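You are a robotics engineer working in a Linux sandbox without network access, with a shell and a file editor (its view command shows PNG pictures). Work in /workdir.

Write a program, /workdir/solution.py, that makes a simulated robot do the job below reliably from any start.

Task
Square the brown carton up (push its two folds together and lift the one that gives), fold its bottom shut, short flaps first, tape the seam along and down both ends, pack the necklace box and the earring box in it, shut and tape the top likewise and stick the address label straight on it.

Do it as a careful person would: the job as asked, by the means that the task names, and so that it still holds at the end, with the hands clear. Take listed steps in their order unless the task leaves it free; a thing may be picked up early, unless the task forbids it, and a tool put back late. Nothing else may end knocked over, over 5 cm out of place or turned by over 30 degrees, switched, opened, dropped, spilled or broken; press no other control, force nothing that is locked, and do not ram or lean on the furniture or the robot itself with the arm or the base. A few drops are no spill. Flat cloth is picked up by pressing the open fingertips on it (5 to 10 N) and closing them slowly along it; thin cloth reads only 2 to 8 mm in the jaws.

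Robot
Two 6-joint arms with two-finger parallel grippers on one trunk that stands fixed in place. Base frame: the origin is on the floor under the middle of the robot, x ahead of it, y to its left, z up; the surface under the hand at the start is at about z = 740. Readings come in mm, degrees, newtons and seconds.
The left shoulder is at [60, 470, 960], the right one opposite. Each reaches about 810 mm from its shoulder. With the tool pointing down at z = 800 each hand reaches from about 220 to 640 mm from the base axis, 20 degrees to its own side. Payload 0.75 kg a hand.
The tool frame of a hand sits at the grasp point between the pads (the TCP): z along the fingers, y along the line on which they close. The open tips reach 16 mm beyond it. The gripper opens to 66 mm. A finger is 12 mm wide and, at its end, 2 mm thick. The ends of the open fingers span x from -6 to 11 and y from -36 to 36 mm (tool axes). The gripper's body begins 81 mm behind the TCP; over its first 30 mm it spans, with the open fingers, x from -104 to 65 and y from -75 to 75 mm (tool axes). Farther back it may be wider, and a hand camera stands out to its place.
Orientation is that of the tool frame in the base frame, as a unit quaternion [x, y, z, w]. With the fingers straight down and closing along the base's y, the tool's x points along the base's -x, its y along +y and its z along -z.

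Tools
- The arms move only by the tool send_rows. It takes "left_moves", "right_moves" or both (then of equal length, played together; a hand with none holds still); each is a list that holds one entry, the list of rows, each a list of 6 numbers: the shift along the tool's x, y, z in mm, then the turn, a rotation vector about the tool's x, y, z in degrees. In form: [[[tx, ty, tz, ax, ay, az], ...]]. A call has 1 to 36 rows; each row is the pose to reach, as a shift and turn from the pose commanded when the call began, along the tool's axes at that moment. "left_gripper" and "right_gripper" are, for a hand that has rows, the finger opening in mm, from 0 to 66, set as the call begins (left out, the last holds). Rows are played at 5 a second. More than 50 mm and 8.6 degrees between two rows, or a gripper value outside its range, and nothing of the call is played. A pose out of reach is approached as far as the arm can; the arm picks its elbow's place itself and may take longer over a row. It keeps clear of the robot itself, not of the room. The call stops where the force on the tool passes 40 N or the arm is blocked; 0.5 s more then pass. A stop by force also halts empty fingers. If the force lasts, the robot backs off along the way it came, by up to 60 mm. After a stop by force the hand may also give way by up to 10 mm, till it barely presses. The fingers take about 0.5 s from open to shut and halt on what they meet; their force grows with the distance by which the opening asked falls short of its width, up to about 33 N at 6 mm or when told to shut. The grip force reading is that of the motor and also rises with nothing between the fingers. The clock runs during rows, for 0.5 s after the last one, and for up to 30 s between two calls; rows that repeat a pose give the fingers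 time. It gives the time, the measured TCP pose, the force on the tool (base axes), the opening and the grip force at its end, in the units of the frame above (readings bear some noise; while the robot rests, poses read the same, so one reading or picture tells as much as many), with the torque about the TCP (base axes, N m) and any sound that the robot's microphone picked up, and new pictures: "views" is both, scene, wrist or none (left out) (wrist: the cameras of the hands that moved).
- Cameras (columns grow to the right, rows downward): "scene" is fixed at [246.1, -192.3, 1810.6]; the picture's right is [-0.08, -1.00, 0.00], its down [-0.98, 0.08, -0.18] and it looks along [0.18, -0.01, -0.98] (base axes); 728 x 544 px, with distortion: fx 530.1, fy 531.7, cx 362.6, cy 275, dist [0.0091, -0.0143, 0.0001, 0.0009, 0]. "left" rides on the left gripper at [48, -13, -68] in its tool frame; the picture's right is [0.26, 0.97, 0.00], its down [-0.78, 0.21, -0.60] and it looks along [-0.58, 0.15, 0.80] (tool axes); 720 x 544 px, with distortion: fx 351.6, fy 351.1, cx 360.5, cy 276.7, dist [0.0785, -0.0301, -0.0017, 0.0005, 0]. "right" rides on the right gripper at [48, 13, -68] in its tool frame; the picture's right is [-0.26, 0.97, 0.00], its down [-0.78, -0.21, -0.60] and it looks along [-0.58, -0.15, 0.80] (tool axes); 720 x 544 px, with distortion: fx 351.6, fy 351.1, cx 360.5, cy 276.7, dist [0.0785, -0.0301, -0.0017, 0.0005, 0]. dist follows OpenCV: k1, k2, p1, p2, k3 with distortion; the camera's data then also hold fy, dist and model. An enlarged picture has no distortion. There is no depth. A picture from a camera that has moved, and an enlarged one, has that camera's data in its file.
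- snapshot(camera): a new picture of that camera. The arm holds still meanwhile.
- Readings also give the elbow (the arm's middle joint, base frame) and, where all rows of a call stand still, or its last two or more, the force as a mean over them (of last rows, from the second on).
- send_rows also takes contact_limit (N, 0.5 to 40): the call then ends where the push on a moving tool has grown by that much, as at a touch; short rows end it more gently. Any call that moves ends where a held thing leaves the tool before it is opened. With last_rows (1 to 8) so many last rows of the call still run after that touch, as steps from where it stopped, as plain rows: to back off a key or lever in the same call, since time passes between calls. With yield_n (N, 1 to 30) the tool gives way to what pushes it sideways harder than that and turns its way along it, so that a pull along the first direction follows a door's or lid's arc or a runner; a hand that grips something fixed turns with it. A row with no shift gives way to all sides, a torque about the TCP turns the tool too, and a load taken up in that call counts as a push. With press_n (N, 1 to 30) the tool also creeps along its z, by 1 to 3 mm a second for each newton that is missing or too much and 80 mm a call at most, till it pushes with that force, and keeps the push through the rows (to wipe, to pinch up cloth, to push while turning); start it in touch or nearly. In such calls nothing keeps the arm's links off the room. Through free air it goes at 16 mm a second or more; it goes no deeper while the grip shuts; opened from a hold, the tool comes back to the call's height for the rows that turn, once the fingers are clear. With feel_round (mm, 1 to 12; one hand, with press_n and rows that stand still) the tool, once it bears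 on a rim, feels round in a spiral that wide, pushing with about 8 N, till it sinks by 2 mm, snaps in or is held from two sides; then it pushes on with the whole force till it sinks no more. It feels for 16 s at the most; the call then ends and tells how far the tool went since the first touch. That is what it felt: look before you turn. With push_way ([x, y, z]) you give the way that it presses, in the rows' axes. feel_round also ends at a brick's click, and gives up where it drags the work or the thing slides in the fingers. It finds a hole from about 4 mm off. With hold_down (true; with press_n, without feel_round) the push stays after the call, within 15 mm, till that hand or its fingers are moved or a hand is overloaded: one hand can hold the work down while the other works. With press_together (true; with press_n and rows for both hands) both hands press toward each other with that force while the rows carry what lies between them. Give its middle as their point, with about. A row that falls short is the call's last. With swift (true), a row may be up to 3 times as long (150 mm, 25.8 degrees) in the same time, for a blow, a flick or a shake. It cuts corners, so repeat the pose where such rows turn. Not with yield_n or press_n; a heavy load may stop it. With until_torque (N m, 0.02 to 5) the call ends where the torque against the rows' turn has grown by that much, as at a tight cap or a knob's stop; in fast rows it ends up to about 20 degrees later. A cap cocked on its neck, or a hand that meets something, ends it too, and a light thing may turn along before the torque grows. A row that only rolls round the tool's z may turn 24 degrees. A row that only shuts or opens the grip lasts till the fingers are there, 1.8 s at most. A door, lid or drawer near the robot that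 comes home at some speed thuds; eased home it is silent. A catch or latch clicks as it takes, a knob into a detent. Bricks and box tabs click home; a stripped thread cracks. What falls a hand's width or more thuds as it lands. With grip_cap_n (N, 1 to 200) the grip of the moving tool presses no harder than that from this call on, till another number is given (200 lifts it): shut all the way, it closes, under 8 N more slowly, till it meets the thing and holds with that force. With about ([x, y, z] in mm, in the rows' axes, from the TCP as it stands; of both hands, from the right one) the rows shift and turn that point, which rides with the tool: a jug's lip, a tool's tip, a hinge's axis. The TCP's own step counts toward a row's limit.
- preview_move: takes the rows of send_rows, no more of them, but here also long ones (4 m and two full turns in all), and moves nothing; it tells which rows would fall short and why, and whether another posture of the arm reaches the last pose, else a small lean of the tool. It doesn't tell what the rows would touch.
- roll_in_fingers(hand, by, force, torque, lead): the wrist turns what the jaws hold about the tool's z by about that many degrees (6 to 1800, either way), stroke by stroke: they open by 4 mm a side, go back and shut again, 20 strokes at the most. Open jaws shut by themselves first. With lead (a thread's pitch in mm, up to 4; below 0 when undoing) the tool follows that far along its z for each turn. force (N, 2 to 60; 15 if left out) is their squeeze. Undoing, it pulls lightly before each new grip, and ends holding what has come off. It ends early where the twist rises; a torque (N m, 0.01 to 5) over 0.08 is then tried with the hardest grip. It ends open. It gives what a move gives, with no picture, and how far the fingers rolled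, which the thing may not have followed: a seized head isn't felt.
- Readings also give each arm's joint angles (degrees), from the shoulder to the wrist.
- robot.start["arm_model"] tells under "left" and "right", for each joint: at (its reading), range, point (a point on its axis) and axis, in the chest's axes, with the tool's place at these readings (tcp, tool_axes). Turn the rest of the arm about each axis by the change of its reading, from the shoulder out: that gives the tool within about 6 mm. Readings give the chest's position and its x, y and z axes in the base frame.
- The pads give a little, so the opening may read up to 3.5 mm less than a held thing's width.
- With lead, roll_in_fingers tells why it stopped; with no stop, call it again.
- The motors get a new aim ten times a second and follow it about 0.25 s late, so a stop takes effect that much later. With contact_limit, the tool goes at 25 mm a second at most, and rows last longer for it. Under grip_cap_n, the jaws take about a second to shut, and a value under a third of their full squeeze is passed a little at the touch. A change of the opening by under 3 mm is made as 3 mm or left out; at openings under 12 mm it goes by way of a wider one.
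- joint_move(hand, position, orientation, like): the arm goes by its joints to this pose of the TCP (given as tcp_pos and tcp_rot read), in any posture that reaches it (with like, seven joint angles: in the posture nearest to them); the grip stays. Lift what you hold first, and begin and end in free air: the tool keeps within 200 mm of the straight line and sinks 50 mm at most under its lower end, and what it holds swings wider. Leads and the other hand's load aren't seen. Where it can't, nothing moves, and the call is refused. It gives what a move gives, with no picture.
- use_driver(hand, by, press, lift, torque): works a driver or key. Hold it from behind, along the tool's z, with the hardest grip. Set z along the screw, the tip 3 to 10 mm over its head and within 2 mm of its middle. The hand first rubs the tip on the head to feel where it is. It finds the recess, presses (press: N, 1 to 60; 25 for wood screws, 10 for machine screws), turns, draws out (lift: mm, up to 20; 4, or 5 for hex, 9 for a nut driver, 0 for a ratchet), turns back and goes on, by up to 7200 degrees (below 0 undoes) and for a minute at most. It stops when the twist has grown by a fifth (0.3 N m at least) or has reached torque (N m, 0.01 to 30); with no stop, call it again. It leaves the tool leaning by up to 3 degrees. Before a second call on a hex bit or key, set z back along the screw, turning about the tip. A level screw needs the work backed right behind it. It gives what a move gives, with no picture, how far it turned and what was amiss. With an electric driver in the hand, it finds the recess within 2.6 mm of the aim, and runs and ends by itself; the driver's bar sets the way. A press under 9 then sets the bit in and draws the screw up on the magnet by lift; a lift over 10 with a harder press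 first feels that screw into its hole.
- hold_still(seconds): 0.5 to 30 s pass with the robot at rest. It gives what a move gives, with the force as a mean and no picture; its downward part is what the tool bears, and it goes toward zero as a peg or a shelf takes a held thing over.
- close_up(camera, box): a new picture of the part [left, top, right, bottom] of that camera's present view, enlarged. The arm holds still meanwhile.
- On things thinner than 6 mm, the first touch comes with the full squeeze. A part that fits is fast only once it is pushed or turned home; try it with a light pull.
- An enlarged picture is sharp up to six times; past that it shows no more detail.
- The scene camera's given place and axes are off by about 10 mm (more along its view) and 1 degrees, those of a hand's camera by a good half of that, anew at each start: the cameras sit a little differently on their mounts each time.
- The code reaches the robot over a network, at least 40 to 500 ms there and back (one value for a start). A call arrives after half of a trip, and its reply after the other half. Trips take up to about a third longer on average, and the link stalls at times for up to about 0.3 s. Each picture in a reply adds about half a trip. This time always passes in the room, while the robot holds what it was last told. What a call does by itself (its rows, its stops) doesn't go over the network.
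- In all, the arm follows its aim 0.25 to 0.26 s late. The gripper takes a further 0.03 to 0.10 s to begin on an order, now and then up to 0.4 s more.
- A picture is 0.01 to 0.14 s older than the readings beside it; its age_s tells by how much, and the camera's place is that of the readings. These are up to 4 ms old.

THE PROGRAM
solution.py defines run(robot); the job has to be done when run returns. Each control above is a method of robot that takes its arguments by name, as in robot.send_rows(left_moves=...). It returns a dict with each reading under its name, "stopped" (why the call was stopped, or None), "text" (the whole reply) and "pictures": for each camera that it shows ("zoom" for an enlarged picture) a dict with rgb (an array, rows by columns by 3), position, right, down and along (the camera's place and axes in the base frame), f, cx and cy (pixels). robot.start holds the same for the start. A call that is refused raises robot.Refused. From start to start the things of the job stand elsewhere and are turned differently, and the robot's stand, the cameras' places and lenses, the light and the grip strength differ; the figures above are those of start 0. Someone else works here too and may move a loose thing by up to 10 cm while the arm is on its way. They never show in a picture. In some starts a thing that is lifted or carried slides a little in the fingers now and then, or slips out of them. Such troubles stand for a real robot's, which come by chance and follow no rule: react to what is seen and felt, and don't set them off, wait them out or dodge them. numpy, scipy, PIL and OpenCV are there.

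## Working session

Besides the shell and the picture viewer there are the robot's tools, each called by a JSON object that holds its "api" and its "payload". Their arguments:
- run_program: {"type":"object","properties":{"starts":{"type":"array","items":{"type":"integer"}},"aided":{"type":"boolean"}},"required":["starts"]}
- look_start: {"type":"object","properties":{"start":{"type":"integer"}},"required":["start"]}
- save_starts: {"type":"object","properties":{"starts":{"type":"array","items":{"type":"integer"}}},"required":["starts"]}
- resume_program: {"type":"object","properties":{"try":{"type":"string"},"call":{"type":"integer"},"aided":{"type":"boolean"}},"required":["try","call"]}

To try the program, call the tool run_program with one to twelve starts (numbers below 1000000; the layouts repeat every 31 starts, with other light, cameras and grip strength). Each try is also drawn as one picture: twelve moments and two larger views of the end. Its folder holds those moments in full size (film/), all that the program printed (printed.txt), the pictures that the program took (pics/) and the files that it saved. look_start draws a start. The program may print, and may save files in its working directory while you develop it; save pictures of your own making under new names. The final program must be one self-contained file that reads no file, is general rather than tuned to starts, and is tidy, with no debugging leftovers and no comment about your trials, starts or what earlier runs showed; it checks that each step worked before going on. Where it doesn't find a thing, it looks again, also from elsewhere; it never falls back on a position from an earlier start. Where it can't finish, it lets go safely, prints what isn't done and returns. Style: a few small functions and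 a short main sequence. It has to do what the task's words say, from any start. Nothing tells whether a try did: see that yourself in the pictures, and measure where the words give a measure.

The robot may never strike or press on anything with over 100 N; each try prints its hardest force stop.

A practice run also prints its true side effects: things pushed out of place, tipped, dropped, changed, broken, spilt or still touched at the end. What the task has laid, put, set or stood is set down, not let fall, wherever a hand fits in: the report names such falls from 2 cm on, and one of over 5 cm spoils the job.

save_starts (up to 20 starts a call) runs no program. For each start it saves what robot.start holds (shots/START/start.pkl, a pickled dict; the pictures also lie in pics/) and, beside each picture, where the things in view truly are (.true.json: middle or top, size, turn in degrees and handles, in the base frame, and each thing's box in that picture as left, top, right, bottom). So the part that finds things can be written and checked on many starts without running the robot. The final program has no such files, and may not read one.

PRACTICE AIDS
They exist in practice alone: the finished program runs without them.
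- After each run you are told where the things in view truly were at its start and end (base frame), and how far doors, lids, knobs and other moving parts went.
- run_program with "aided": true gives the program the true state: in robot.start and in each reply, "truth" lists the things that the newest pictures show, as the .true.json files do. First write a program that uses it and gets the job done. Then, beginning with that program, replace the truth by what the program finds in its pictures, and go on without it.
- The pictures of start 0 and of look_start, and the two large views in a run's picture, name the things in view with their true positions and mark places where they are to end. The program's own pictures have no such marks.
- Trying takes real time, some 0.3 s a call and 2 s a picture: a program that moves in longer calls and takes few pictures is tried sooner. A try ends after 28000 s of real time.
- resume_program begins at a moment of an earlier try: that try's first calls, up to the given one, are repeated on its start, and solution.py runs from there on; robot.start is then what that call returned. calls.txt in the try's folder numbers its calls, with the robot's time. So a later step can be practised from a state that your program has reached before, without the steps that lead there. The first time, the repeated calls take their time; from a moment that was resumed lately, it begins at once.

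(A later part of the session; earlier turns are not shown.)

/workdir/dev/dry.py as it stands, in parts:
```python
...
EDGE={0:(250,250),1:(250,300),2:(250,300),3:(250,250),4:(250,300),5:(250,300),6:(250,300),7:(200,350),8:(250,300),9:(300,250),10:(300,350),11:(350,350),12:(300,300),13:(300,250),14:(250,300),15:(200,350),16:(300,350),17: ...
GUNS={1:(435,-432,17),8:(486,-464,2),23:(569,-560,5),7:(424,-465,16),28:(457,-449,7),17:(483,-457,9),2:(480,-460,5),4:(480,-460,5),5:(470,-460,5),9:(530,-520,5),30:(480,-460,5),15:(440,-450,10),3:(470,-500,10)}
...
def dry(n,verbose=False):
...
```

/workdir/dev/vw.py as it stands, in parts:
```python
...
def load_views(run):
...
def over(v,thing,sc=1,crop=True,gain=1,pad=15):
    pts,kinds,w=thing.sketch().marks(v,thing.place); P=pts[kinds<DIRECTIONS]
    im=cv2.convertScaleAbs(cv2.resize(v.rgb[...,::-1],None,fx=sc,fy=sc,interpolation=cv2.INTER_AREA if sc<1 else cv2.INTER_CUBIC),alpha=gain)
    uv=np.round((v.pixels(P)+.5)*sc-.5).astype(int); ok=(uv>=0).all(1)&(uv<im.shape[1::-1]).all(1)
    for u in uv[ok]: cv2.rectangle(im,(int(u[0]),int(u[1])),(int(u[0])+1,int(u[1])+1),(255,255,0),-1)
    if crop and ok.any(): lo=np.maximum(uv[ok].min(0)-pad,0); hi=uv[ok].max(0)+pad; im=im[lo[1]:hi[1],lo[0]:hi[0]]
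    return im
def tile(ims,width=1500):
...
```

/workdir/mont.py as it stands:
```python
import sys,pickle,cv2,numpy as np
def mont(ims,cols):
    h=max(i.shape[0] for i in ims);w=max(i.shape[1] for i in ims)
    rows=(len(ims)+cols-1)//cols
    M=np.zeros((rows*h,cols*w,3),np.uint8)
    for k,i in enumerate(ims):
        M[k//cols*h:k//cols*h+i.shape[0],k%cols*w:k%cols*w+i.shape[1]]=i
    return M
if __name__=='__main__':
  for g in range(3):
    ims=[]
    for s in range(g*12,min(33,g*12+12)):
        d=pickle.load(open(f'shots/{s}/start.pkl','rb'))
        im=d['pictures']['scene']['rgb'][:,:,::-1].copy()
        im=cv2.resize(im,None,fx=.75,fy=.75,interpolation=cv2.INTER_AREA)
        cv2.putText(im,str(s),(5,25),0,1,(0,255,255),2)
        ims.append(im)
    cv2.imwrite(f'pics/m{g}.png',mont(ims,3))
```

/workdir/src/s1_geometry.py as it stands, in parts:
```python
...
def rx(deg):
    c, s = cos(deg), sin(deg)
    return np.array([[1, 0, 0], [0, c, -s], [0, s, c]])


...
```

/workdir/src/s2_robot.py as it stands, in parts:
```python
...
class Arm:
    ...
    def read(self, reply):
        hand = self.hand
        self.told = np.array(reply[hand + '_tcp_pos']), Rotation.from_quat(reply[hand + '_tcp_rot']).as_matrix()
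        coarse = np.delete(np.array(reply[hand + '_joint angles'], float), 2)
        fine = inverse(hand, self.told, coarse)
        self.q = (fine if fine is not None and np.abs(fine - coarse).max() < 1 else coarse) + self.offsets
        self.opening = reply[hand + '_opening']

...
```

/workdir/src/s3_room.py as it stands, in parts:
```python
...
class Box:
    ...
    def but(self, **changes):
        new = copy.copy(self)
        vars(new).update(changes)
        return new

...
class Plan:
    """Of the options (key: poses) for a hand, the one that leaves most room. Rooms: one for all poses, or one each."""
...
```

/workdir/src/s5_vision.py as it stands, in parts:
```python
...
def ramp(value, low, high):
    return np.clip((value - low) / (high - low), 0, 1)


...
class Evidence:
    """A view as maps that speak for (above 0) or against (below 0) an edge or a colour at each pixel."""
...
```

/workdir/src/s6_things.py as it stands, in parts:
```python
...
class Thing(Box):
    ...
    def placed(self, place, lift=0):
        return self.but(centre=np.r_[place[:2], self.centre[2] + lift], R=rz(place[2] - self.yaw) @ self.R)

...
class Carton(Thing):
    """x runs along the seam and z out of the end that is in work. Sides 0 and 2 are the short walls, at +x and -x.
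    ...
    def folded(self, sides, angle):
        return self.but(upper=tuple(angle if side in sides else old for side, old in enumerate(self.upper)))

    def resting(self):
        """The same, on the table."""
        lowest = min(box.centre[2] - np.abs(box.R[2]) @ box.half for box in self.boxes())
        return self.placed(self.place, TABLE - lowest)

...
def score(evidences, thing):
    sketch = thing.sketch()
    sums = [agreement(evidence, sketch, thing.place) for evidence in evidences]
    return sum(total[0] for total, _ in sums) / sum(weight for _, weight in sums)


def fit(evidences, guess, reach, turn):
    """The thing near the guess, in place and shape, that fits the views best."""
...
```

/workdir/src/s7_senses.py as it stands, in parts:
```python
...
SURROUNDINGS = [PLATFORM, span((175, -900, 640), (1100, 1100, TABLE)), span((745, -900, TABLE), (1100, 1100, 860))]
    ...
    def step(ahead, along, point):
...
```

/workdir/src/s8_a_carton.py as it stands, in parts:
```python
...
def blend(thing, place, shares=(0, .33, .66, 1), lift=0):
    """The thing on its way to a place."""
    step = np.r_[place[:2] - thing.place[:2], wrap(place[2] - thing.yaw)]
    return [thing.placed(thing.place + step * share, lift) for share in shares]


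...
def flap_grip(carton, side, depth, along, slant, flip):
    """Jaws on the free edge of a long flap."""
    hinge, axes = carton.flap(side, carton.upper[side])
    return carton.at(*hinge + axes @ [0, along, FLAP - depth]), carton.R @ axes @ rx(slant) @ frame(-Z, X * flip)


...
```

```bash
cd /workdir; cat runs/088_start7/log.txt | cut -c1-200; echo; cat runs/088_start5/log.txt | cut -c1-200; uptime; cat out/dry1.txt | cut -c1-300
```

```text
0 0s == 0 look round
42 115s   F1 search<survey label  [497. 227. -32.] q0.44 s3.0 rls err [-4.3  0.5 -0.5]
48 115s   F3 search<survey tape g [ 418. -465.   18.] q0.44 s1.5 rls err [-6.2 -0.2  2.1]
54 115s   F5 search<survey neckla [362. 118. -30.] q0.65 s2.7 rls err [-4.  -0.7 -0. ]
59 115s   F7 search<survey earrin [338. 282.  20.] q0.67 s1.2 rs err [-3.2  0.  -0.6]
65 115s   F9 search<survey carton [ 411. -136.  -89.] q0.29 s2.5 rls err [-6.8 -0.6 -0.1] yaw 0.0 tilt 0 shear 2/None flaps [0, 0, 0, 0]/[0, 0, -, -]
65 115s == 1 make room
65 115s PICK_ITEM necklace box
65 115s     plan pick_item l 20 (0, 16)
69 244s   F10 engage<pick_item neckla [362. 119. -30.] q0.68 s2.2 rls err [-4.  -0.4 -0. ]
76 260s SET_ITEM_DOWN
76 260s     plan set_item_down l 16 ()
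89 284s   F11 leave<set_item_down neckla [615. 294. -46.] q0.57 s2.1 rls err [-6.3 -4.7 -0.6]
89 284s == 2 square the carton
89 284s DRAG_FLAT
89 284s     plan drag_flat l 20 (-150, 30, 90, 90)
89 284s     plan drag_flat r 23 (110, 30, 90, 90)
94 301s   F12 engage<drag_flat carton [ 413. -136.  -89.] q0.29 s0.8 rls err [-4.  -0.6 -0.1] yaw -0.1 tilt 0 shear 2/2.0 flaps [0, 0, 0, 0]/[0, 0, 0, 0]
104 329s   F13 leave<drag_flat carton [ 466. -110.  -79.] q0.27 s2.1 rls err [-4.5 -0.8 -0.1] yaw 0.1 tilt 0 shear 2/None flaps [0, 0, 0, 0]/[0, 0, -, -]
104 329s SQUARE_UP
104 329s     plan square_up l 13 ()
104 329s     plan square_up r 7 ()
109 346s   F14 engage<square_up carton [ 464. -111.  -79.] q0.34 s1.8 rls err [-6.5 -1.3 -0.1] yaw 0.1 tilt 0 shear 2/2.0 flaps [0, 0, 0, 0]/[0, 0, 0, 0]

0 0s == 0 look round
42 117s   F1 search<survey label  [480. 123.  -4.] q0.38 s3.0 rls err [-1.6  2.4  0.2]
48 117s   F3 search<survey tape g [ 549. -520.    7.] q0.33 s1.8 rls no truth
54 117s   F5 search<survey neckla [364.  76.  24.] q0.66 s2.4 rls err [-2.   0.6  0.3]
60 117s   F7 search<survey earrin [456. 257.  52.] q0.63 s2.9 rls err [-3.2  3.   0.5]
66 117s   F9 search<survey carton [ 473. -184.   -5.] q0.36 s2.8 rls err [ 0.5  1.1 -0.2] yaw 0.8 tilt 0 shear 2/2.0 flaps [0, 0, 0, 0]/[-, 0, 0, 0]
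66 117s == 1 make room
66 117s PICK_ITEM necklace box
66 117s     plan pick_item l 20 (0, 16)
70 254s   F10 engage<pick_item neckla [362.  78.  24.] q0.72 s1.2 rls err [-3.8  2.6  0.3]
77 271s SET_ITEM_DOWN
77 271s     plan set_item_down l 11 ()
90 296s   F11 leave<set_item_down neckla [330. 250. -90.] q0.62 s1.5 rls err [-2.2  0.2  0.5]
90 296s == 2 square the carton
90 296s DRAG_FLAT
90 296s     plan drag_flat l -3 (-150, 30, 50, -90)
90 296s     plan drag_flat r 14 (110, 30, 90, -90)
95 314s   F12 engage<drag_flat carton [ 473. -184.   -5.] q0.34 s0.9 rls err [ 0.2  1.  -0.3] yaw 1.1 tilt 0 shear 2/2.0 flaps [0, 0, 0, 0]/[-, 0, 0, 0]
105 346s   F13 leave<drag_flat carton [ 468. -252.  -85.] q0.29 s2.1 rls err [-0.4  0.2 -0.3] yaw 0.7 tilt 0 shear 2/2.0 flaps [0, 0, 0, 0]/[-, 0, 0, 0]
105 346s SQUARE_UP
105 346s     plan square_up l 10 ()
105 346s     plan square_up r 20 ()
111 367s   F14 engage<square_up carton [ 468. -251.  -85.] q0.27 s2.0 rls err [-0.6  0.7 -0.1] yaw 0.6 tilt 0 shear 2/2.0 flaps [0, 0, 0, 0]/[0, 0, 0, 0]
131 426s   F15 leave<square_up carton [ 464. -190.  -85.] q0.33 s2.0 rls err [-0.8  1.4 -0.3] yaw 1.1 tilt 0 shear 92/91.1 flaps [0, 0, 0, 0]/[0, 0, 0, 0]
131 426s == 3 fold the bottom
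131 426s STAND_UP
131 426s     plan move_by_flap r -1 (0, 0, 0, -1)
137 457s   F16 engage<move_by_flap carton [ 465. -191.  -85.] q0.28 s1.4 rls err [-0.4  0.2 -0.3] yaw 0.6 tilt 0 shear 92/91.1 flaps [0, 0, 0, 0]/[0, 0, 0, 0]
151 490s   F17 leave<move_by_flap carton [ 388. -219.  -89.] q0.31 s2.1 rls err [ 1.4  1.9 -0.5] yaw 0.0 tilt 90 shear 92/89.2 flaps [0, -9, 0, 0]/[0, 0, 0, 0]
151 490s CARRY
151 490s     plan move_by_flap r 26 (0, -20, 10, 1)
155 503s   F18 engage<move_by_flap carton [ 388. -217.  -89.] q0.32 s1.0 rls err [ 1.4  3.1 -0.5] yaw 0.3 tilt 90 shear 92/89.2 flaps [18, -9, 0, 0]/[0, 0, 0, 0]
168 533s   F19 leave<move_by_flap carton [416. -80. -50.] q0.31 s2.0 rls err [-2.1  2.8 -0.5] yaw 1.3 tilt 90 shear 92/89.0 flaps [-3, -12, -3, 3]/[0, 0, 0, 0]
168 533s FOLD_SHORT_FLAPS
 20:11:19 up 10:41,  0 users,  load average: 0.20, 1.34, 1.57
0 sq [ 470. -180.  -90.] w [415. -50. -50.] t [410. -60. -86.] staged 2 37s FAIL tape the far half of the bottom: the right hand does not reach [ 401. -516.  889.] ['tape_far_half', 'take_gun', 'go', 'follow']
     low {'square_up.r': -1, 'move_by_flap.r': -3, 'fold_short_flaps.l': -1, 'fold_short_flaps.r': -4, 'crimp.r': -1} hits {'set_item_down.l.fixed': 3, 'rise.l.carton': 0, 'rise.l.fixed': -2, 'rise.r.carton': -2}
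2 sq [ 470. -130.  -90.] w [415. -50. -50.] t [410. -60. -86.] staged 2 36s FAIL tape the far half of the bottom: the right hand does not reach [ 469. -479.  923.] ['tape_far_half', 'take_gun', 'go', 'follow']
     low {'fold_short_flaps.l': -1, 'fold_short_flaps.r': -4, 'crimp.r': -1} hits {'rise.l.carton': 0, 'rise.r.carton': -2}
1 sq [ 425. -100.  -90.] w [415. -50. -50.] t [410. -30. -86.] staged 2 127s 
     low {'move_by_flap.r': -19, 'fold_short_flaps.l': -1, 'fold_short_flaps.r': -4, 'crimp.r': -1, 'clasp.r': -4, 'pick_item.l': -12, 'pack_item.l': -5, 'stick_label.l': -2} hits {'pick_item.l.fixed': -1, 'rise.l.carton': -1, 'rise.r.carton': -2, 'move_by_flap.r.fixed': 4, 'stick_label.l.carton': -
3 sq [ 470. -170.  -90.] w [415. -50. -50.] t [410. -60. -86.] staged 2 90s 
     low {'fold_short_flaps.l': -1, 'fold_short_flaps.r': -4, 'crimp.r': -1, 'clasp.l': -12, 'pick_item.l': -15, 'pack_item.l': -5} hits {'pick_item.l.fixed': -6, 'set_item_down.l.fixed': 3, 'rise.l.carton': -2, 'rise.l.fixed': 4, 'rise.r.carton': -2, 'clasp.l.fixed': -4, 'stick_label.l.carton': -2}
4 sq [ 470. -120.  -80.] w [415. -50. -50.] t [395. -60. -86.] staged 2 73s FAIL tape the far half of the bottom: the right hand does not reach [ 469. -479.  923.] ['tape_far_half', 'take_gun', 'go', 'follow']
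     low {'fold_short_flaps.l': -1, 'fold_short_flaps.r': -4, 'crimp.r': -1} hits {'rise.l.carton': 0, 'rise.r.carton': -2}
5 sq [ 425. -190.  -90.] w [415. -80. -50.] t [395. -75. -86.] staged 1 90s FAIL tape the far half of the bottom: the right hand does not reach [ 459. -479.  923.] ['tape_far_half', 'take_gun', 'go', 'follow']
     low {'square_up.l': -2, 'move_by_flap.r': -20, 'fold_short_flaps.l': -1, 'fold_short_flaps.r': -2} hits {'rise.l.carton': 0, 'rise.r.carton': 0, 'square_up.l.label ': 0, 'move_by_flap.r.fixed': 4}
6 sq [ 470. -130.  -90.] w [415. -50. -50.] t [410. -60. -86.] staged 1 104s 
     low {'fold_short_flaps.l': -1, 'fold_short_flaps.r': -4, 'crimp.r': -1, 'pack_item.l': -5} hits {'rise.l.carton': -2, 'rise.r.carton': -2}
8 sq [ 425. -210.  -80.] w [395. -70. -50.] t [380. -75. -86.] staged 2 49s FAIL fold the bottom: the right hand has no room to work ['move_by_flap', 'engage', 'planner', 'init', '__init__']
     low {'pick_item.l': -4, 'square_up.r': -6} hits {'square_up.r.tape g': 1}
9 sq [ 470. -170.  -90.] w [415. -50. -50.] t [410. -60. -86.] staged 2 21s FAIL square the carton: the left hand has no room to work ['drag_flat', 'engage', 'planner', 'init', '__init__']
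     low {} hits {'set_item_down.l.fixed': 3, 'rise.l.fixed': 4}
7 sq [ 470. -110.  -80.] w [415. -50. -50.] t [410. -60. -78.] staged 1 149s 
     low {'set_item_down.l': -1, 'fold_short_flaps.l': -1, 'fold_short_flaps.r': -4, 'crimp.r': -1, 'clasp.r': -7, 'pick_item.l': -5, 'pack_item.l': -5, 'stick_label.l': -8} hits {'pick_item.l.fixed': 4, 'rise.l.carton': -2, 'rise.l.fixed': 4, 'rise.r.carton': -2, 'stick_label.l.fixed': -1}
11 sq [ 470. -100.  -90.] w [425. -50. -50.] t [410. -45. -86.] staged 1 47s FAIL tape the far half of the bottom: the right hand does not reach [ 562. -383.  923.] ['tape_far_half', 'take_gun', 'go', 'follow']
     low {'fold_short_flaps.l': -1, 'fold_short_flaps.r': -4, 'crimp.r': -1} hits {'rise.l.carton': 0, 'rise.r.carton': -2}
10 sq [ 470. -130.  -90.] w [415. -50. -50.] t [410. -60. -86.] staged 1 100s 
     low {'fold_short_flaps.l': -1, 'fold_short_flaps.r': -4, 'crimp.r': -1, 'pack_item.l': -5, 'stick_label.l': -2} hits {'rise.l.carton': -2, 'rise.r.carton': -2, 'stick_label.l.fixed': 2}
12 sq [ 470. -160.  -90.] w [415. -50. -50.] t [410. -60. -86.] staged 1 42s FAIL tape the far half of the bottom: the right hand does not reach [ 679. -522. 1076.] ['tape_far_half', 'take_gun', 'go', 'follow']
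     low {'fold_short_flaps.l': -1, 'fold_short_flaps.r': -4, 'crimp.r': -1} hits {'rise.l.carton': 0, 'rise.r.carton': -2}
13 sq [ 470. -130.  -90.] w [415. -50. -50.] t [410. -60. -86.] staged 2 63s FAIL tape the far half of the bottom: the right hand does not reach [ 538. -558.  923.] ['tape_far_half', 'take_gun', 'go', 'follow']
     low {'pick_item.l': -3, 'fold_short_flaps.l': -1, 'fold_short_flaps.r': -4, 'crimp.r': -1} hits {'set_item_down.l.fixed': 3, 'rise.l.carton': 0, 'rise.l.fixed': -2, 'rise.r.carton': -2}
14 sq [ 470. -120.  -90.] w [415. -50. -50.] t [410. -60. -86.] staged 2 58s FAIL tape the far half of the bottom: the right hand does not reach [ 441. -466.  923.] ['tape_far_half', 'take_gun', 'go', 'follow']
     low {'set_item_down.l': -4, 'fold_short_flaps.l': -1, 'fold_short_flaps.r': -4, 'crimp.r': -1} hits {'set_item_down.l.fixed': 3, 'rise.l.carton': 0, 'rise.l.fixed': 3, 'rise.r.carton': -2, 'square_up.l.label ': 2}
16 sq [ 470. -130.  -90.] w [415. -50. -50.] t [410. -60. -86.] staged 1 118s 
     low {'fold_short_flaps.l': -1, 'fold_short_flaps.r': -4, 'crimp.r': -1, 'pack_item.l': -5, 'stick_label.l': -5} hits {'rise.l.carton': -1, 'rise.r.carton': -2, 'stick_label.l.carton': -2}
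15 sq [ 455. -110.  -90.] w [415. -50. -50.] t [410. -60. -86.] staged 1 137s 
     low {'set_item_down.l': -16, 'fold_short_flaps.l': -1, 'fold_short_flaps.r': -4, 'crimp.r': -1, 'clasp.r': -4, 'pick_item.l': -25, 'pack_item.l': -5, 'stick_label.l': -2} hits {'pick_item.l.fixed': -15, 'set_item_down.l.fixed': -7, 'rise.l.carton': -1, 'rise.l.fixed': -4, 'rise.r.carton': -2}
18 sq [ 440. -140.  -90.] w [415. -50. -50.] t [410. -60. -86.] staged 1 87s FAIL fold the bottom: the right arm has no free way ['stand_up', 'move_by_flap', 'engage', 'travel', 'route']
     low {'move_by_flap.r': -5} hits {}
17 sq [ 470. -120.  -80.] w [415. -50. -50.] t [410. -60. -86.] staged 2 104s 
     low {'fold_short_flaps.l': -1, 'fold_short_flaps.r': -4, 'crimp.r': -1, 'pack_item.l': -5} hits {'rise.l.carton': -2, 'rise.r.carton': -2}
19 sq [ 455. -130.  -90.] w [415. -50. -50.] t [410. -60. -86.] staged 2 62s FAIL tape the far half of the bottom: the right hand does not reach [ 476. -440.  923.] ['tape_far_half', 'take_gun', 'go', 'follow']
     low {'fold_short_flaps.l': -1, 'fold_short_flaps.r': -4, 'crimp.r': -1} hits {'rise.l.carton': 0, 'rise.r.carton': -2}
21 sq [ 425. -270.  -90.] w [ 385. -130.  -50.] t [365. -60. -86.] staged 1 14s FAIL fold the bottom: the right hand has no room to work ['move_by_flap', 'engage', 'planner', 'init', '__init__']
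     low {'drag_flat.l': -7} hits {}
20 sq [ 470. -130.  -90.] w [415. -50. -50.] t [410. -60. -86.] staged 2 75s 
     low {'drag_flat.l': -3, 'fold_short_flaps.l': -1, 'fold_short_flaps.r': -4, 'crimp.r': -1, 'clasp.l': -12, 'pack_item.l': -5, 'pick_item.l': -15} hits {'pick_item.l.fixed': -6, 'set_item_down.l.fixed': 3, 'rise.l.carton': -2, 'rise.l.fixed': 2, 'rise.r.carton': -2, 'clasp.l.fixed': -8}
22 sq [ 455. -110. -100.] w [415. -50. -50.] t [380. -60. -86.] staged 1 31s FAIL tape the far half of the bottom: the right hand does not reach [ 433. -408.  923.] ['tape_far_half', 'take_gun', 'go', 'follow']
     low {'fold_short_flaps.l': -1, 'fold_short_flaps.r': -4, 'crimp.r': -1} hits {'rise.l.carton': 0, 'rise.r.carton': -2}
23 sq [ 470. -260.  -90.] w [415. -60. -50.] t [ 410. -105.  -86.] staged 2 67s 
     low {'fold_short_flaps.l': -1, 'fold_short_flaps.r': -4, 'pack_item.l': -7} hits {'rise.l.carton': -2, 'rise.r.carton': -2, 'square_up.l.label ': -1}
24 sq [ 455. -140.  -90.] w [415. -50. -50.] t [410. -60. -86.] staged 1 61s FAIL tape the far half of the bottom: the right hand does not reach [ 467. -491.  923.] ['tape_far_half', 'take_gun', 'go', 'follow']
     low {'fold_short_flaps.l': -1, 'fold_short_flaps.r': -4, 'crimp.r': -1} hits {'rise.l.carton': 0, 'rise.r.carton': -2}
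25 sq [ 440. -130.  -90.] w [415. -50. -50.] t [410. -60. -86.] staged 1 72s FAIL fold the bottom: the right arm has no free way ['stand_up', 'move_by_flap', 'engage', 'travel', 'route']
     low {'move_by_flap.r': -4} hits {}
26 sq [ 470. -130.  -90.] w [415. -50. -50.] t [410. -60. -86.] staged 2 79s 
     low {'pick_item.l': -15, 'fold_short_flaps.l': -1, 'fold_short_flaps.r': -4, 'crimp.r': -1, 'clasp.l': -12, 'pack_item.l': -5} hits {'pick_item.l.label ': 3, 'pick_item.l.fixed': -6, 'set_item_down.l.fixed': 3, 'rise.l.carton': -2, 'rise.l.fixed': -2, 'rise.r.carton': -2, 'clasp.l.fixed': -8}
28 sq [ 470. -110.  -90.] w [415. -50. -50.] t [410. -60. -86.] staged 2 37s FAIL tape the far half of the bottom: the right hand does not reach [ 446. -468.  923.] ['tape_far_half', 'take_gun', 'go', 'follow']
     low {'fold_short_flaps.l': -1, 'fold_short_flaps.r': -4, 'crimp.r': -1} hits {'rise.l.carton': 0, 'rise.r.carton': -2}
27 sq [ 440. -130.  -90.] w [415. -50. -50.] t [410. -60. -86.] staged 1 96s FAIL fold the bottom: the right arm has no free way ['stand_up', 'move_by_flap', 'engage', 'travel', 'route']
     low {'move_by_flap.r': -4} hits {}
29 sq [ 470. -110.  -90.] w [415. -50. -50.] t [410. -30. -86.] staged 1 78s 
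     low {'set_item_down.l': -5, 'fold_short_flaps.l': -1, 'fold_short_flaps.r': -4, 'crimp.r': -1, 'pick_item.l': -21, 'pack_item.l': -5, 'stick_label.l': -1} hits {'pick_item.l.fixed': -6, 'set_item_down.l.fixed': 3, 'rise.l.carton': -1, 'rise.l.fixed': -2, 'rise.r.carton': -2, 'stick_label.l.cart
30 sq [ 470. -120.  -80.] w [415. -50. -50.] t [410. -60. -86.] staged 1 46s FAIL tape the far half of the bottom: the right hand does not reach [ 469. -479.  923.] ['tape_far_half', 'take_gun', 'go', 'follow']
     low {'fold_short_flaps.l': -1, 'fold_short_flaps.r': -4, 'crimp.r': -1} hits {'rise.l.carton': 0, 'rise.r.carton': -2}
```

```bash
cd /workdir; python3 - <<'E'
import pickle,numpy as np
np.set_printoptions(precision=0, suppress=True, linewidth=200)
L=pickle.load(open('dev/layouts.pkl','rb'))
src=open('dev/dry.py').read()
exec([l for l in src.split('\n') if l.startswith('EDGE')][0]); exec([l for l in src.split('\n') if l.startswith('GUNS')][0])
f=lambda a:'(%d,%d,%d)'%tuple(a)
for n,l in L.items(): print(n,EDGE[n],'C',f(l['carton']),'F',f(l['feeder']),'G',f(GUNS.get(n,l['gun'])),'N',f(l['necklace']),'E',f(l['earring']),'L',f(l['leaflet']))
E
cat > dev/m1.py <<'E'
import cv2,sys
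sys.path.insert(0,'/workdir')
from mont import mont
ims=[]
for s in (11,21,9,8,22,12):
    im=cv2.imread(f'/workdir/shots/{s}/pics/000_scene.png'); im=cv2.resize(im,None,fx=.7,fy=.7,interpolation=cv2.INTER_AREA); cv2.putText(im,str(s),(4,16),0,.55,(0,255,255),2); ims.append(im)
cv2.imwrite('/workdir/pics/a.png',mont(ims,3))
E
python3 dev/m1.py
```

```text
0 (250, 250) C (385,-230,-81) F (564,72,30) G (446,-502,-5) N (393,24,210) E (369,173,235) L (786,-292,3)
1 (250, 300) C (505,-147,-79) F (578,132,25) G (435,-432,17) N (311,116,69) E (447,111,96) L (715,-258,0)
2 (250, 300) C (450,-170,-68) F (605,146,27) G (480,-460,5) N (459,116,37) E (323,170,225) L (755,-182,4)
3 (250, 250) C (490,-188,-68) F (602,91,10) G (470,-500,10) N (415,78,-24) E (337,200,-60) L (778,-184,0)
4 (250, 300) C (406,-188,-64) F (524,168,15) G (480,-460,5) N (346,95,-27) E (353,212,173) L (721,-126,3)
5 (250, 300) C (472,-185,-6) F (482,121,-4) G (470,-460,5) N (366,75,24) E (459,254,231) L (769,-101,-4)
6 (250, 300) C (388,-124,-96) F (574,155,8) G (510,-456,13) N (390,144,-25) E (321,291,247) L (735,-122,-5)
7 (200, 350) C (416,-134,-89) F (501,226,-32) G (424,-465,16) N (366,119,-30) E (341,282,21) L (718,-105,6)
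8 (250, 300) C (425,-209,-93) F (477,121,-24) G (486,-464,2) N (293,44,265) E (383,49,-85) L (763,-119,3)
9 (300, 250) C (509,-227,-143) F (602,90,-7) G (530,-520,5) N (382,223,223) E (421,62,15) L (803,-157,-3)
10 (300, 350) C (438,-87,-81) F (616,221,-27) G (500,-473,8) N (441,190,4) E (377,291,182) L (737,-140,-13)
11 (350, 350) C (479,-128,-85) F (647,123,-5) G (572,-363,6) N (465,184,118) E (421,330,220) L (876,-156,-3)
12 (300, 300) C (467,-197,-117) F (605,92,-5) G (622,-498,-6) N (397,148,214) E (541,213,-2) L (824,-127,2)
13 (300, 250) C (430,-232,-87) F (573,146,2) G (552,-541,-7) N (468,36,232) E (361,168,145) L (838,-107,2)
14 (250, 300) C (420,-102,-120) F (552,175,21) G (455,-449,-5) N (335,193,144) E (455,223,-12) L (730,-129,5)
15 (200, 350) C (391,-141,-97) F (520,235,1) G (440,-450,10) N (377,185,-40) E (332,294,200) L (720,-189,-5)
16 (300, 350) C (435,-148,-67) F (607,109,35) G (526,-423,-10) N (359,101,180) E (500,202,-59) L (822,-147,4)
17 (250, 300) C (402,-190,-78) F (528,178,23) G (483,-457,9) N (365,91,-7) E (361,182,244) L (772,-207,2)
18 (250, 300) C (444,-186,-77) F (552,115,14) G (476,-412,-15) N (367,114,34) E (441,235,164) L (765,-197,-3)
19 (300, 300) C (429,-176,-84) F (574,158,11) G (488,-421,1) N (368,105,73) E (487,103,72) L (835,-184,-8)
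20 (300, 250) C (483,-266,-113) F (612,126,13) G (544,-562,8) N (476,27,115) E (358,181,-11) L (817,-262,1)
21 (300, 200) C (453,-324,-85) F (522,-11,-13) G (546,-567,4) N (397,-26,163) E (521,131,256) L (802,-229,-7)
22 (250, 400) C (403,-157,-120) F (568,312,-34) G (445,-389,2) N (350,136,-17) E (451,307,162) L (788,-94,0)
23 (300, 250) C (536,-256,-67) F (542,64,-2) G (569,-560,5) N (412,1,-7) E (360,125,234) L (810,-149,11)
24 (250, 350) C (434,-79,-68) F (543,224,14) G (478,-472,3) N (398,215,180) E (417,301,-89) L (686,-104,11)
25 (250, 350) C (395,-137,-68) F (551,129,-12) G (473,-415,-1) N (388,177,41) E (313,322,122) L (797,-171,-1)
26 (300, 250) C (448,-163,-71) F (573,122,14) G (545,-552,3) N (471,117,85) E (377,137,37) L (796,-213,1)
27 (250, 400) C (425,-141,-83) F (514,252,-30) G (485,-402,6) N (344,121,220) E (309,247,203) L (676,-74,6)
28 (250, 300) C (416,-152,-81) F (586,148,21) G (457,-449,7) N (316,142,245) E (445,137,38) L (752,-223,0)
29 (300, 400) C (459,-138,-99) F (591,161,27) G (528,-384,-9) N (466,141,-67) E (449,306,-5) L (819,-68,-2)
30 (250, 300) C (436,-194,-80) F (538,160,0) G (480,-460,5) N (436,101,160) E (419,248,165) L (754,-175,-1)
```

View /workdir/pics/a.png

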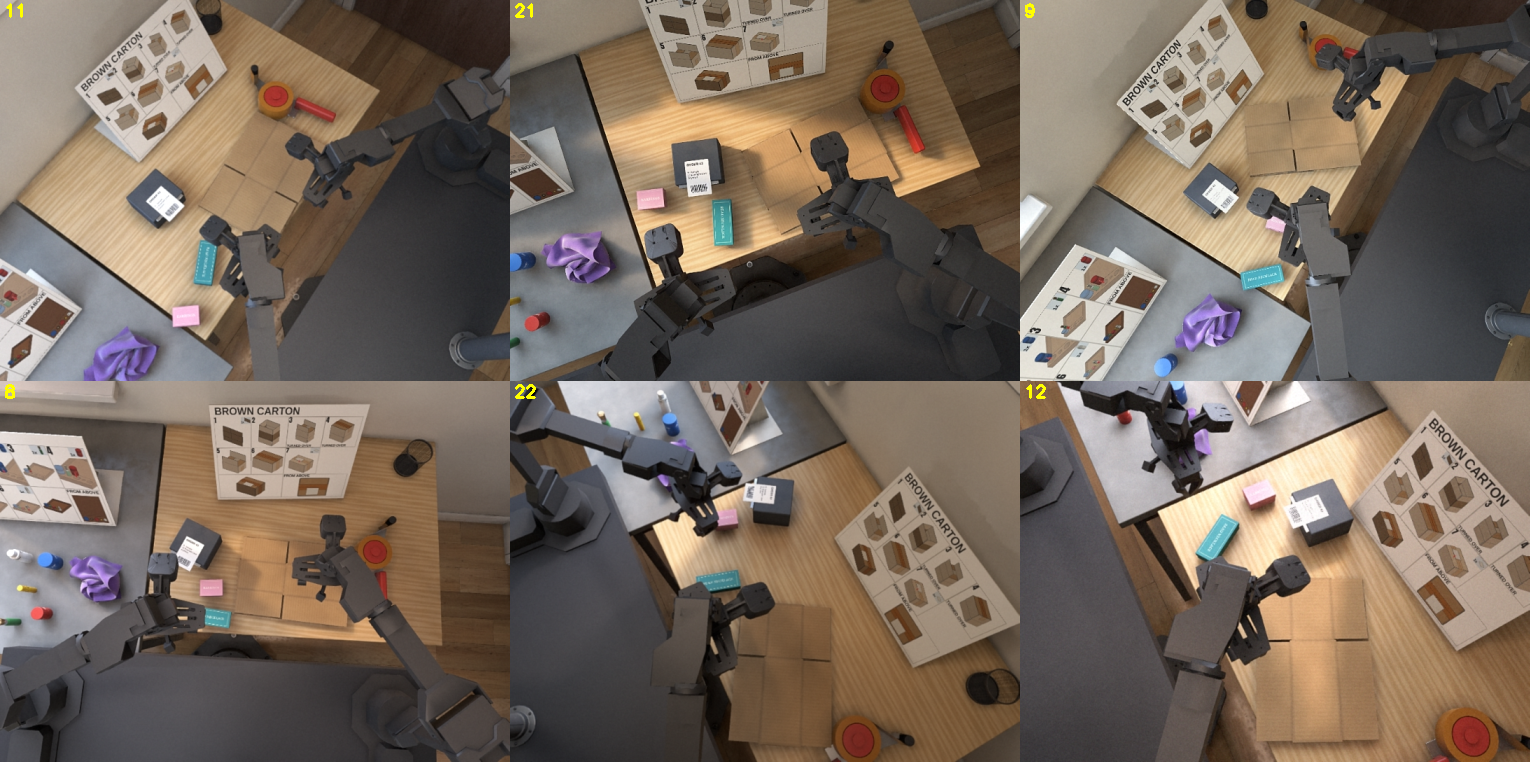

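```bash
cd /workdir
cat > dev/d1.py <<'E'
import glob
for f in sorted(glob.glob('/workdir/src/s[0-9]_*.py')): exec(compile(open(f).read(),f,'exec'))
np.set_printoptions(precision=0, suppress=True, linewidth=200)
E
cat > dev/d2.py <<'E'
exec(open('/workdir/dev/d1.py').read())
tube=Carton().but(shear=90).resting()
def standup(c,x,y,yaw,slants):
    way=[step.but(R=step.R @ rx(-angle)).placed(step.place, lift) for angle, lift in ((0, 0), (10, 55), (25, 100), (45, 120), (65, 120), (90, 100), (90, 47)) for step in blend(c, np.array([x, y, yaw]), [angle / 90])]
    o={k:[flap_grip(c,1,-25,*k)]+[flap_grip(s,1,11,*k) for s in way]+[flap_grip(way[-1],1,-30,*k)] for k in itertools.product((0,-20),slants,(1,-1))}
    try: p=Plan('right',o,30,SURROUNDINGS); return p
    except NoWay: return None
for yaw in (-100,-90,-80,-70,-60):
  print('yaw',yaw)
  for x in (410,425,440,455,470,490):
    row=[]
    for y in (-40,-100,-160,-220,-280):
        p=standup(tube.placed((x,y,yaw)),400,min(y,-110),yaw,(-20,-10,0,10,20))
        row.append('   none        ' if p is None else '%3d %-11s'%(p.score,str(p.key).replace(' ','')))
    print(x,*row)
p=standup(tube.placed((440,-160,-90)),400,-160,-90,(-20,-10,0,10,20)); print(np.array(p.joints))
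E
OMP_NUM_THREADS=1 python3 dev/d2.py
```

```text
yaw -100
410    none            none            none            none            none        
425 -16 (0,10,-1)   -17 (0,10,-1)   -18 (0,10,-1)   -18 (0,-10,-1)  -13 (0,-20,-1) 
440  -1 (0,10,-1)    -2 (0,10,-1)    -3 (0,10,-1)    -2 (0,-10,-1)    1 (0,-20,-1) 
455   3 (-20,0,-1)    2 (-20,0,-1)    2 (0,0,-1)      2 (0,-10,-1)    3 (-20,-20,-1)
470   3 (-20,0,-1)    2 (-20,0,-1)    2 (0,0,-1)      2 (0,-10,-1)    3 (-20,-20,-1)
490   3 (-20,0,-1)    2 (-20,0,-1)    2 (0,0,-1)      2 (0,-10,-1)    3 (-20,-20,-1)
yaw -90
410    none            none            none            none            none        
425 -23 (-20,10,-1) -24 (-20,10,-1) -21 (0,0,-1)    -22 (0,0,-1)    -21 (0,-20,-1) 
440  -8 (-20,10,-1)  -9 (-20,10,-1)  -6 (0,0,-1)     -7 (0,0,-1)     -6 (0,-20,-1) 
455   0 (-20,10,-1)  -1 (-20,10,-1)   0 (0,0,-1)      0 (0,-10,-1)    1 (0,-20,-1) 
470   0 (-20,10,-1)  -1 (-20,10,-1)   0 (0,0,-1)      0 (0,-10,-1)    1 (0,-20,-1) 
490   0 (-20,10,-1)  -1 (-20,10,-1)   0 (0,0,-1)      0 (0,-10,-1)    1 (0,-20,-1) 
yaw -80
410    none            none            none            none            none        
425 -17 (-20,20,-1) -19 (-20,20,-1) -21 (-20,0,-1)  -18 (-20,-10,-1) -19 (-20,-20,-1)
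440  -4 (-20,20,-1)  -6 (-20,20,-1)  -6 (-20,0,-1)   -3 (-20,-10,-1)  -4 (-20,-20,-1)
455  -3 (-20,10,-1)  -4 (-20,10,-1)  -3 (0,0,-1)      0 (-20,-20,-1)   0 (0,-20,-1) 
470  -3 (-20,10,-1)  -4 (-20,10,-1)  -3 (0,0,-1)      0 (-20,-20,-1)   0 (0,-20,-1) 
490  -3 (-20,10,-1)  -4 (-20,10,-1)  -3 (0,0,-1)      0 (-20,-20,-1)   0 (0,-20,-1) 
yaw -70
410    none            none            none         -23 (-20,-20,-1)    none        
425    none            none         -13 (-20,0,-1)   -8 (-20,-20,-1) -13 (-20,-20,-1)
440    none            none          -6 (-20,0,-1)   -2 (0,-20,-1)   -5 (0,-20,-1) 
455    none            none          -6 (-20,0,-1)   -2 (0,-20,-1)   -4 (0,-20,-1) 
470    none            none          -6 (-20,0,-1)   -2 (0,-20,-1)   -3 (0,-20,-1) 
490    none            none          -6 (-20,0,-1)   -2 (0,-20,-1)    0 (-20,20,1) 
yaw -60
410    none            none         -17 (-20,0,-1)  -13 (-20,20,1)   -9 (-20,20,1) 
425    none            none         -12 (-20,-10,-1)  -8 (-20,-20,-1)  -7 (-20,20,1) 
440    none            none          -7 (-20,20,1)   -5 (0,-20,-1)   -3 (-20,20,1) 
455    none            none          -1 (-20,20,1)    0 (-20,20,1)    3 (-20,20,1) 
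470    none            none           4 (-20,20,1)    6 (-20,20,1)    8 (-20,20,1) 
490    none            none           5 (-20,20,1)    7 (-20,20,1)    9 (-20,20,1) 
[[  85.   33.  128.  -95.   88.   71.]
 [  78.   33.  127. -101.   86.   71.]
 [  76.   14.  127.  -95.   73.   50.]
 [  69.    1.  116.  -75.   61.   19.]
 [  58.    2.   97.  -43.   62.  -18.]
 [  47.   13.   74.  -19.   76.  -41.]
 [  37.   37.   40.    0.  103.  -53.]
 [  37.   35.   54.    0.   91.  -53.]
 [  37.   36.   44.    0.  100.  -53.]]
```

```bash
cd /workdir; cat >> dev/vw.py <<'E'
def thaw(o):
    if isinstance(o, dict) and '__c' in o:
        c = globals()[o['__c']]; n = c.__new__(c); vars(n).update(thaw(o['v'])); return n
    if isinstance(o, dict): return {k: thaw(v) for k, v in o.items()}
    if isinstance(o, list): return [thaw(v) for v in o]
    return o
_V={}
def get_fit(run,k):
    if run not in _V: _V.clear(); _V[run]=load_views(run),pickle.load(open(f'/workdir/runs/{run}/fits.pkl','rb'))
    V,F=_V[run]; idx,g,r,reach,turn,who=F[k]
    return [V[i] for i in idx if i>=0],thaw(g),thaw(r)
def show_fit(run,ks,sc=.7,thing=None,width=1500):
    ims=[]
    for k in ks:
        vs,g,r=get_fit(run,k); ims+=[over(v,thing or r,sc,gain=1.2) for v in vs]
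    tile(ims,width)
E
cat > dev/q1.py <<'E'
exec(open('/workdir/dev/vw.py').read())
import time
show_fit('088_start5',[17,18,19],.75)
for k in (17,18,19):
    vs,g,r=get_fit('088_start5',k); t0=time.time(); E=[Evidence(v) for v in vs]; t1=time.time(); r=fit(E,g[0],110,35); print(k,[v.size for v in vs],'%.1f %.1f'%(t1-t0,time.time()-t1))
    for side in range(4): print('  ',side,[round(1000*(score(E,r.folded([side],a))-score(E,r.folded([side],0)))) for a in range(-24,25,3)])
E
python3 dev/q1.py
```

```text
17 [array([720, 546]), array([720, 546]), array([728, 543])] 3.5 4.8
   0 [-13, -11, -12, -7, -8, -7, -6, -4, 0, -3, -4, -5, -5, -6, -6, -7, -7]
   1 [-2, 1, 3, 2, 2, 3, -1, 3, 0, -7, -2, -1, -3, -4, -4, -4, -4]
   2 [-17, -20, -19, -17, -14, -16, -11, -6, 0, -12, -12, -11, -13, -14, -14, -13, -12]
   3 [-21, -22, -17, -6, -9, -9, -8, -7, 0, -5, -7, -9, -11, -12, -13, -16, -14]
18 [array([720, 546]), array([720, 546]), array([728, 543])] 3.3 4.5
   0 [0, 0, 0, 0, 0, 0, 0, 0, 0, 0, 0, 0, 0, 0, 0, 0, 0]
   1 [-3, -1, 0, -1, -1, 1, -2, -1, 0, -2, -1, -2, -2, -2, -1, -2, -1]
   2 [-6, -7, -6, -6, -6, -7, -4, -2, 0, -2, -2, -2, -2, -4, -4, -4, -3]
   3 [-17, -17, -15, -9, -11, -6, -5, -2, 0, -3, -5, -5, -5, -5, -7, -8, -12]
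19 [array([720, 546]), array([720, 546]), array([728, 543])] 2.6 3.1
   0 [-8, -9, -10, -9, -6, -6, -4, 0, 0, -26, -28, -30, -31, -30, -29, -29, -29]
   1 [-1, -4, -4, 0, 6, 4, -3, 1, 0, -3, 0, 0, 0, 1, -6, -8, -10]
   2 [-3, -3, -3, 1, 1, 0, 2, 3, 0, 0, 2, 2, 1, 1, 2, 2, 1]
   3 [-18, -17, -18, -14, -11, -9, -6, -4, 0, 1, -5, -7, -7, -1, -1, -6, -5]
```

View /workdir/pics/a.png

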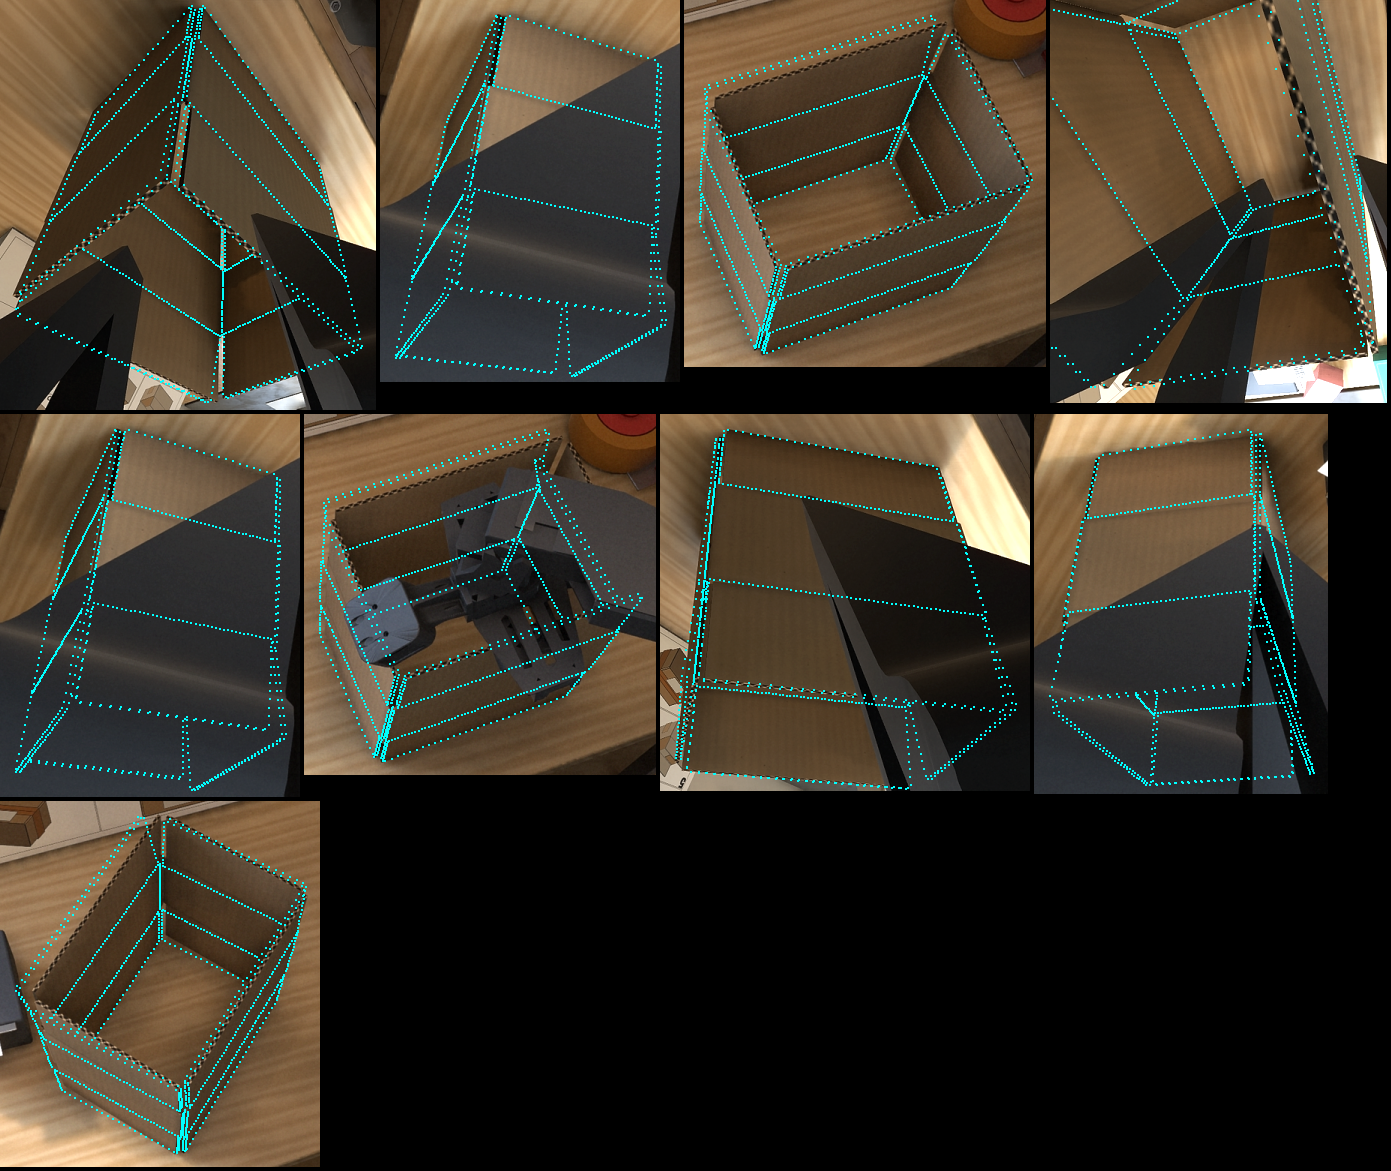

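```bash
cd /workdir; cat > dev/q2.py <<'E'
exec(open('/workdir/dev/vw.py').read())
def ribbed(rgb):
    grey=np.log(cv2.GaussianBlur(rgb[...,0].astype(np.float32),(0,0),.8)+15)
    return np.sqrt(np.maximum(cv2.cornerMinEigenVal(grey,7,3),0))
ims=[]
for k,i in ((17,2),(17,0),(18,0),(15,2)):
    v=get_fit('088_start5',k)[0][i]; r=ribbed(v.rgb); print(np.percentile(r,[50,90,99,99.9])*100)
    ims+=[cv2.resize(x,None,fx=.52,fy=.52,interpolation=cv2.INTER_AREA) for x in (v.rgb[...,::-1],np.repeat((ramp(r,.01,.04)*255).astype(np.uint8)[...,None],3,2))]
tile(ims,1540)
E
python3 dev/q2.py
```

```text
[ 1.1  2.4 17.8 23.6]
[ 0.9  2.  20.4 32.5]
[ 0.9  2.1 19.2 28.3]
[ 0.9  1.8  6.  20.3]
```

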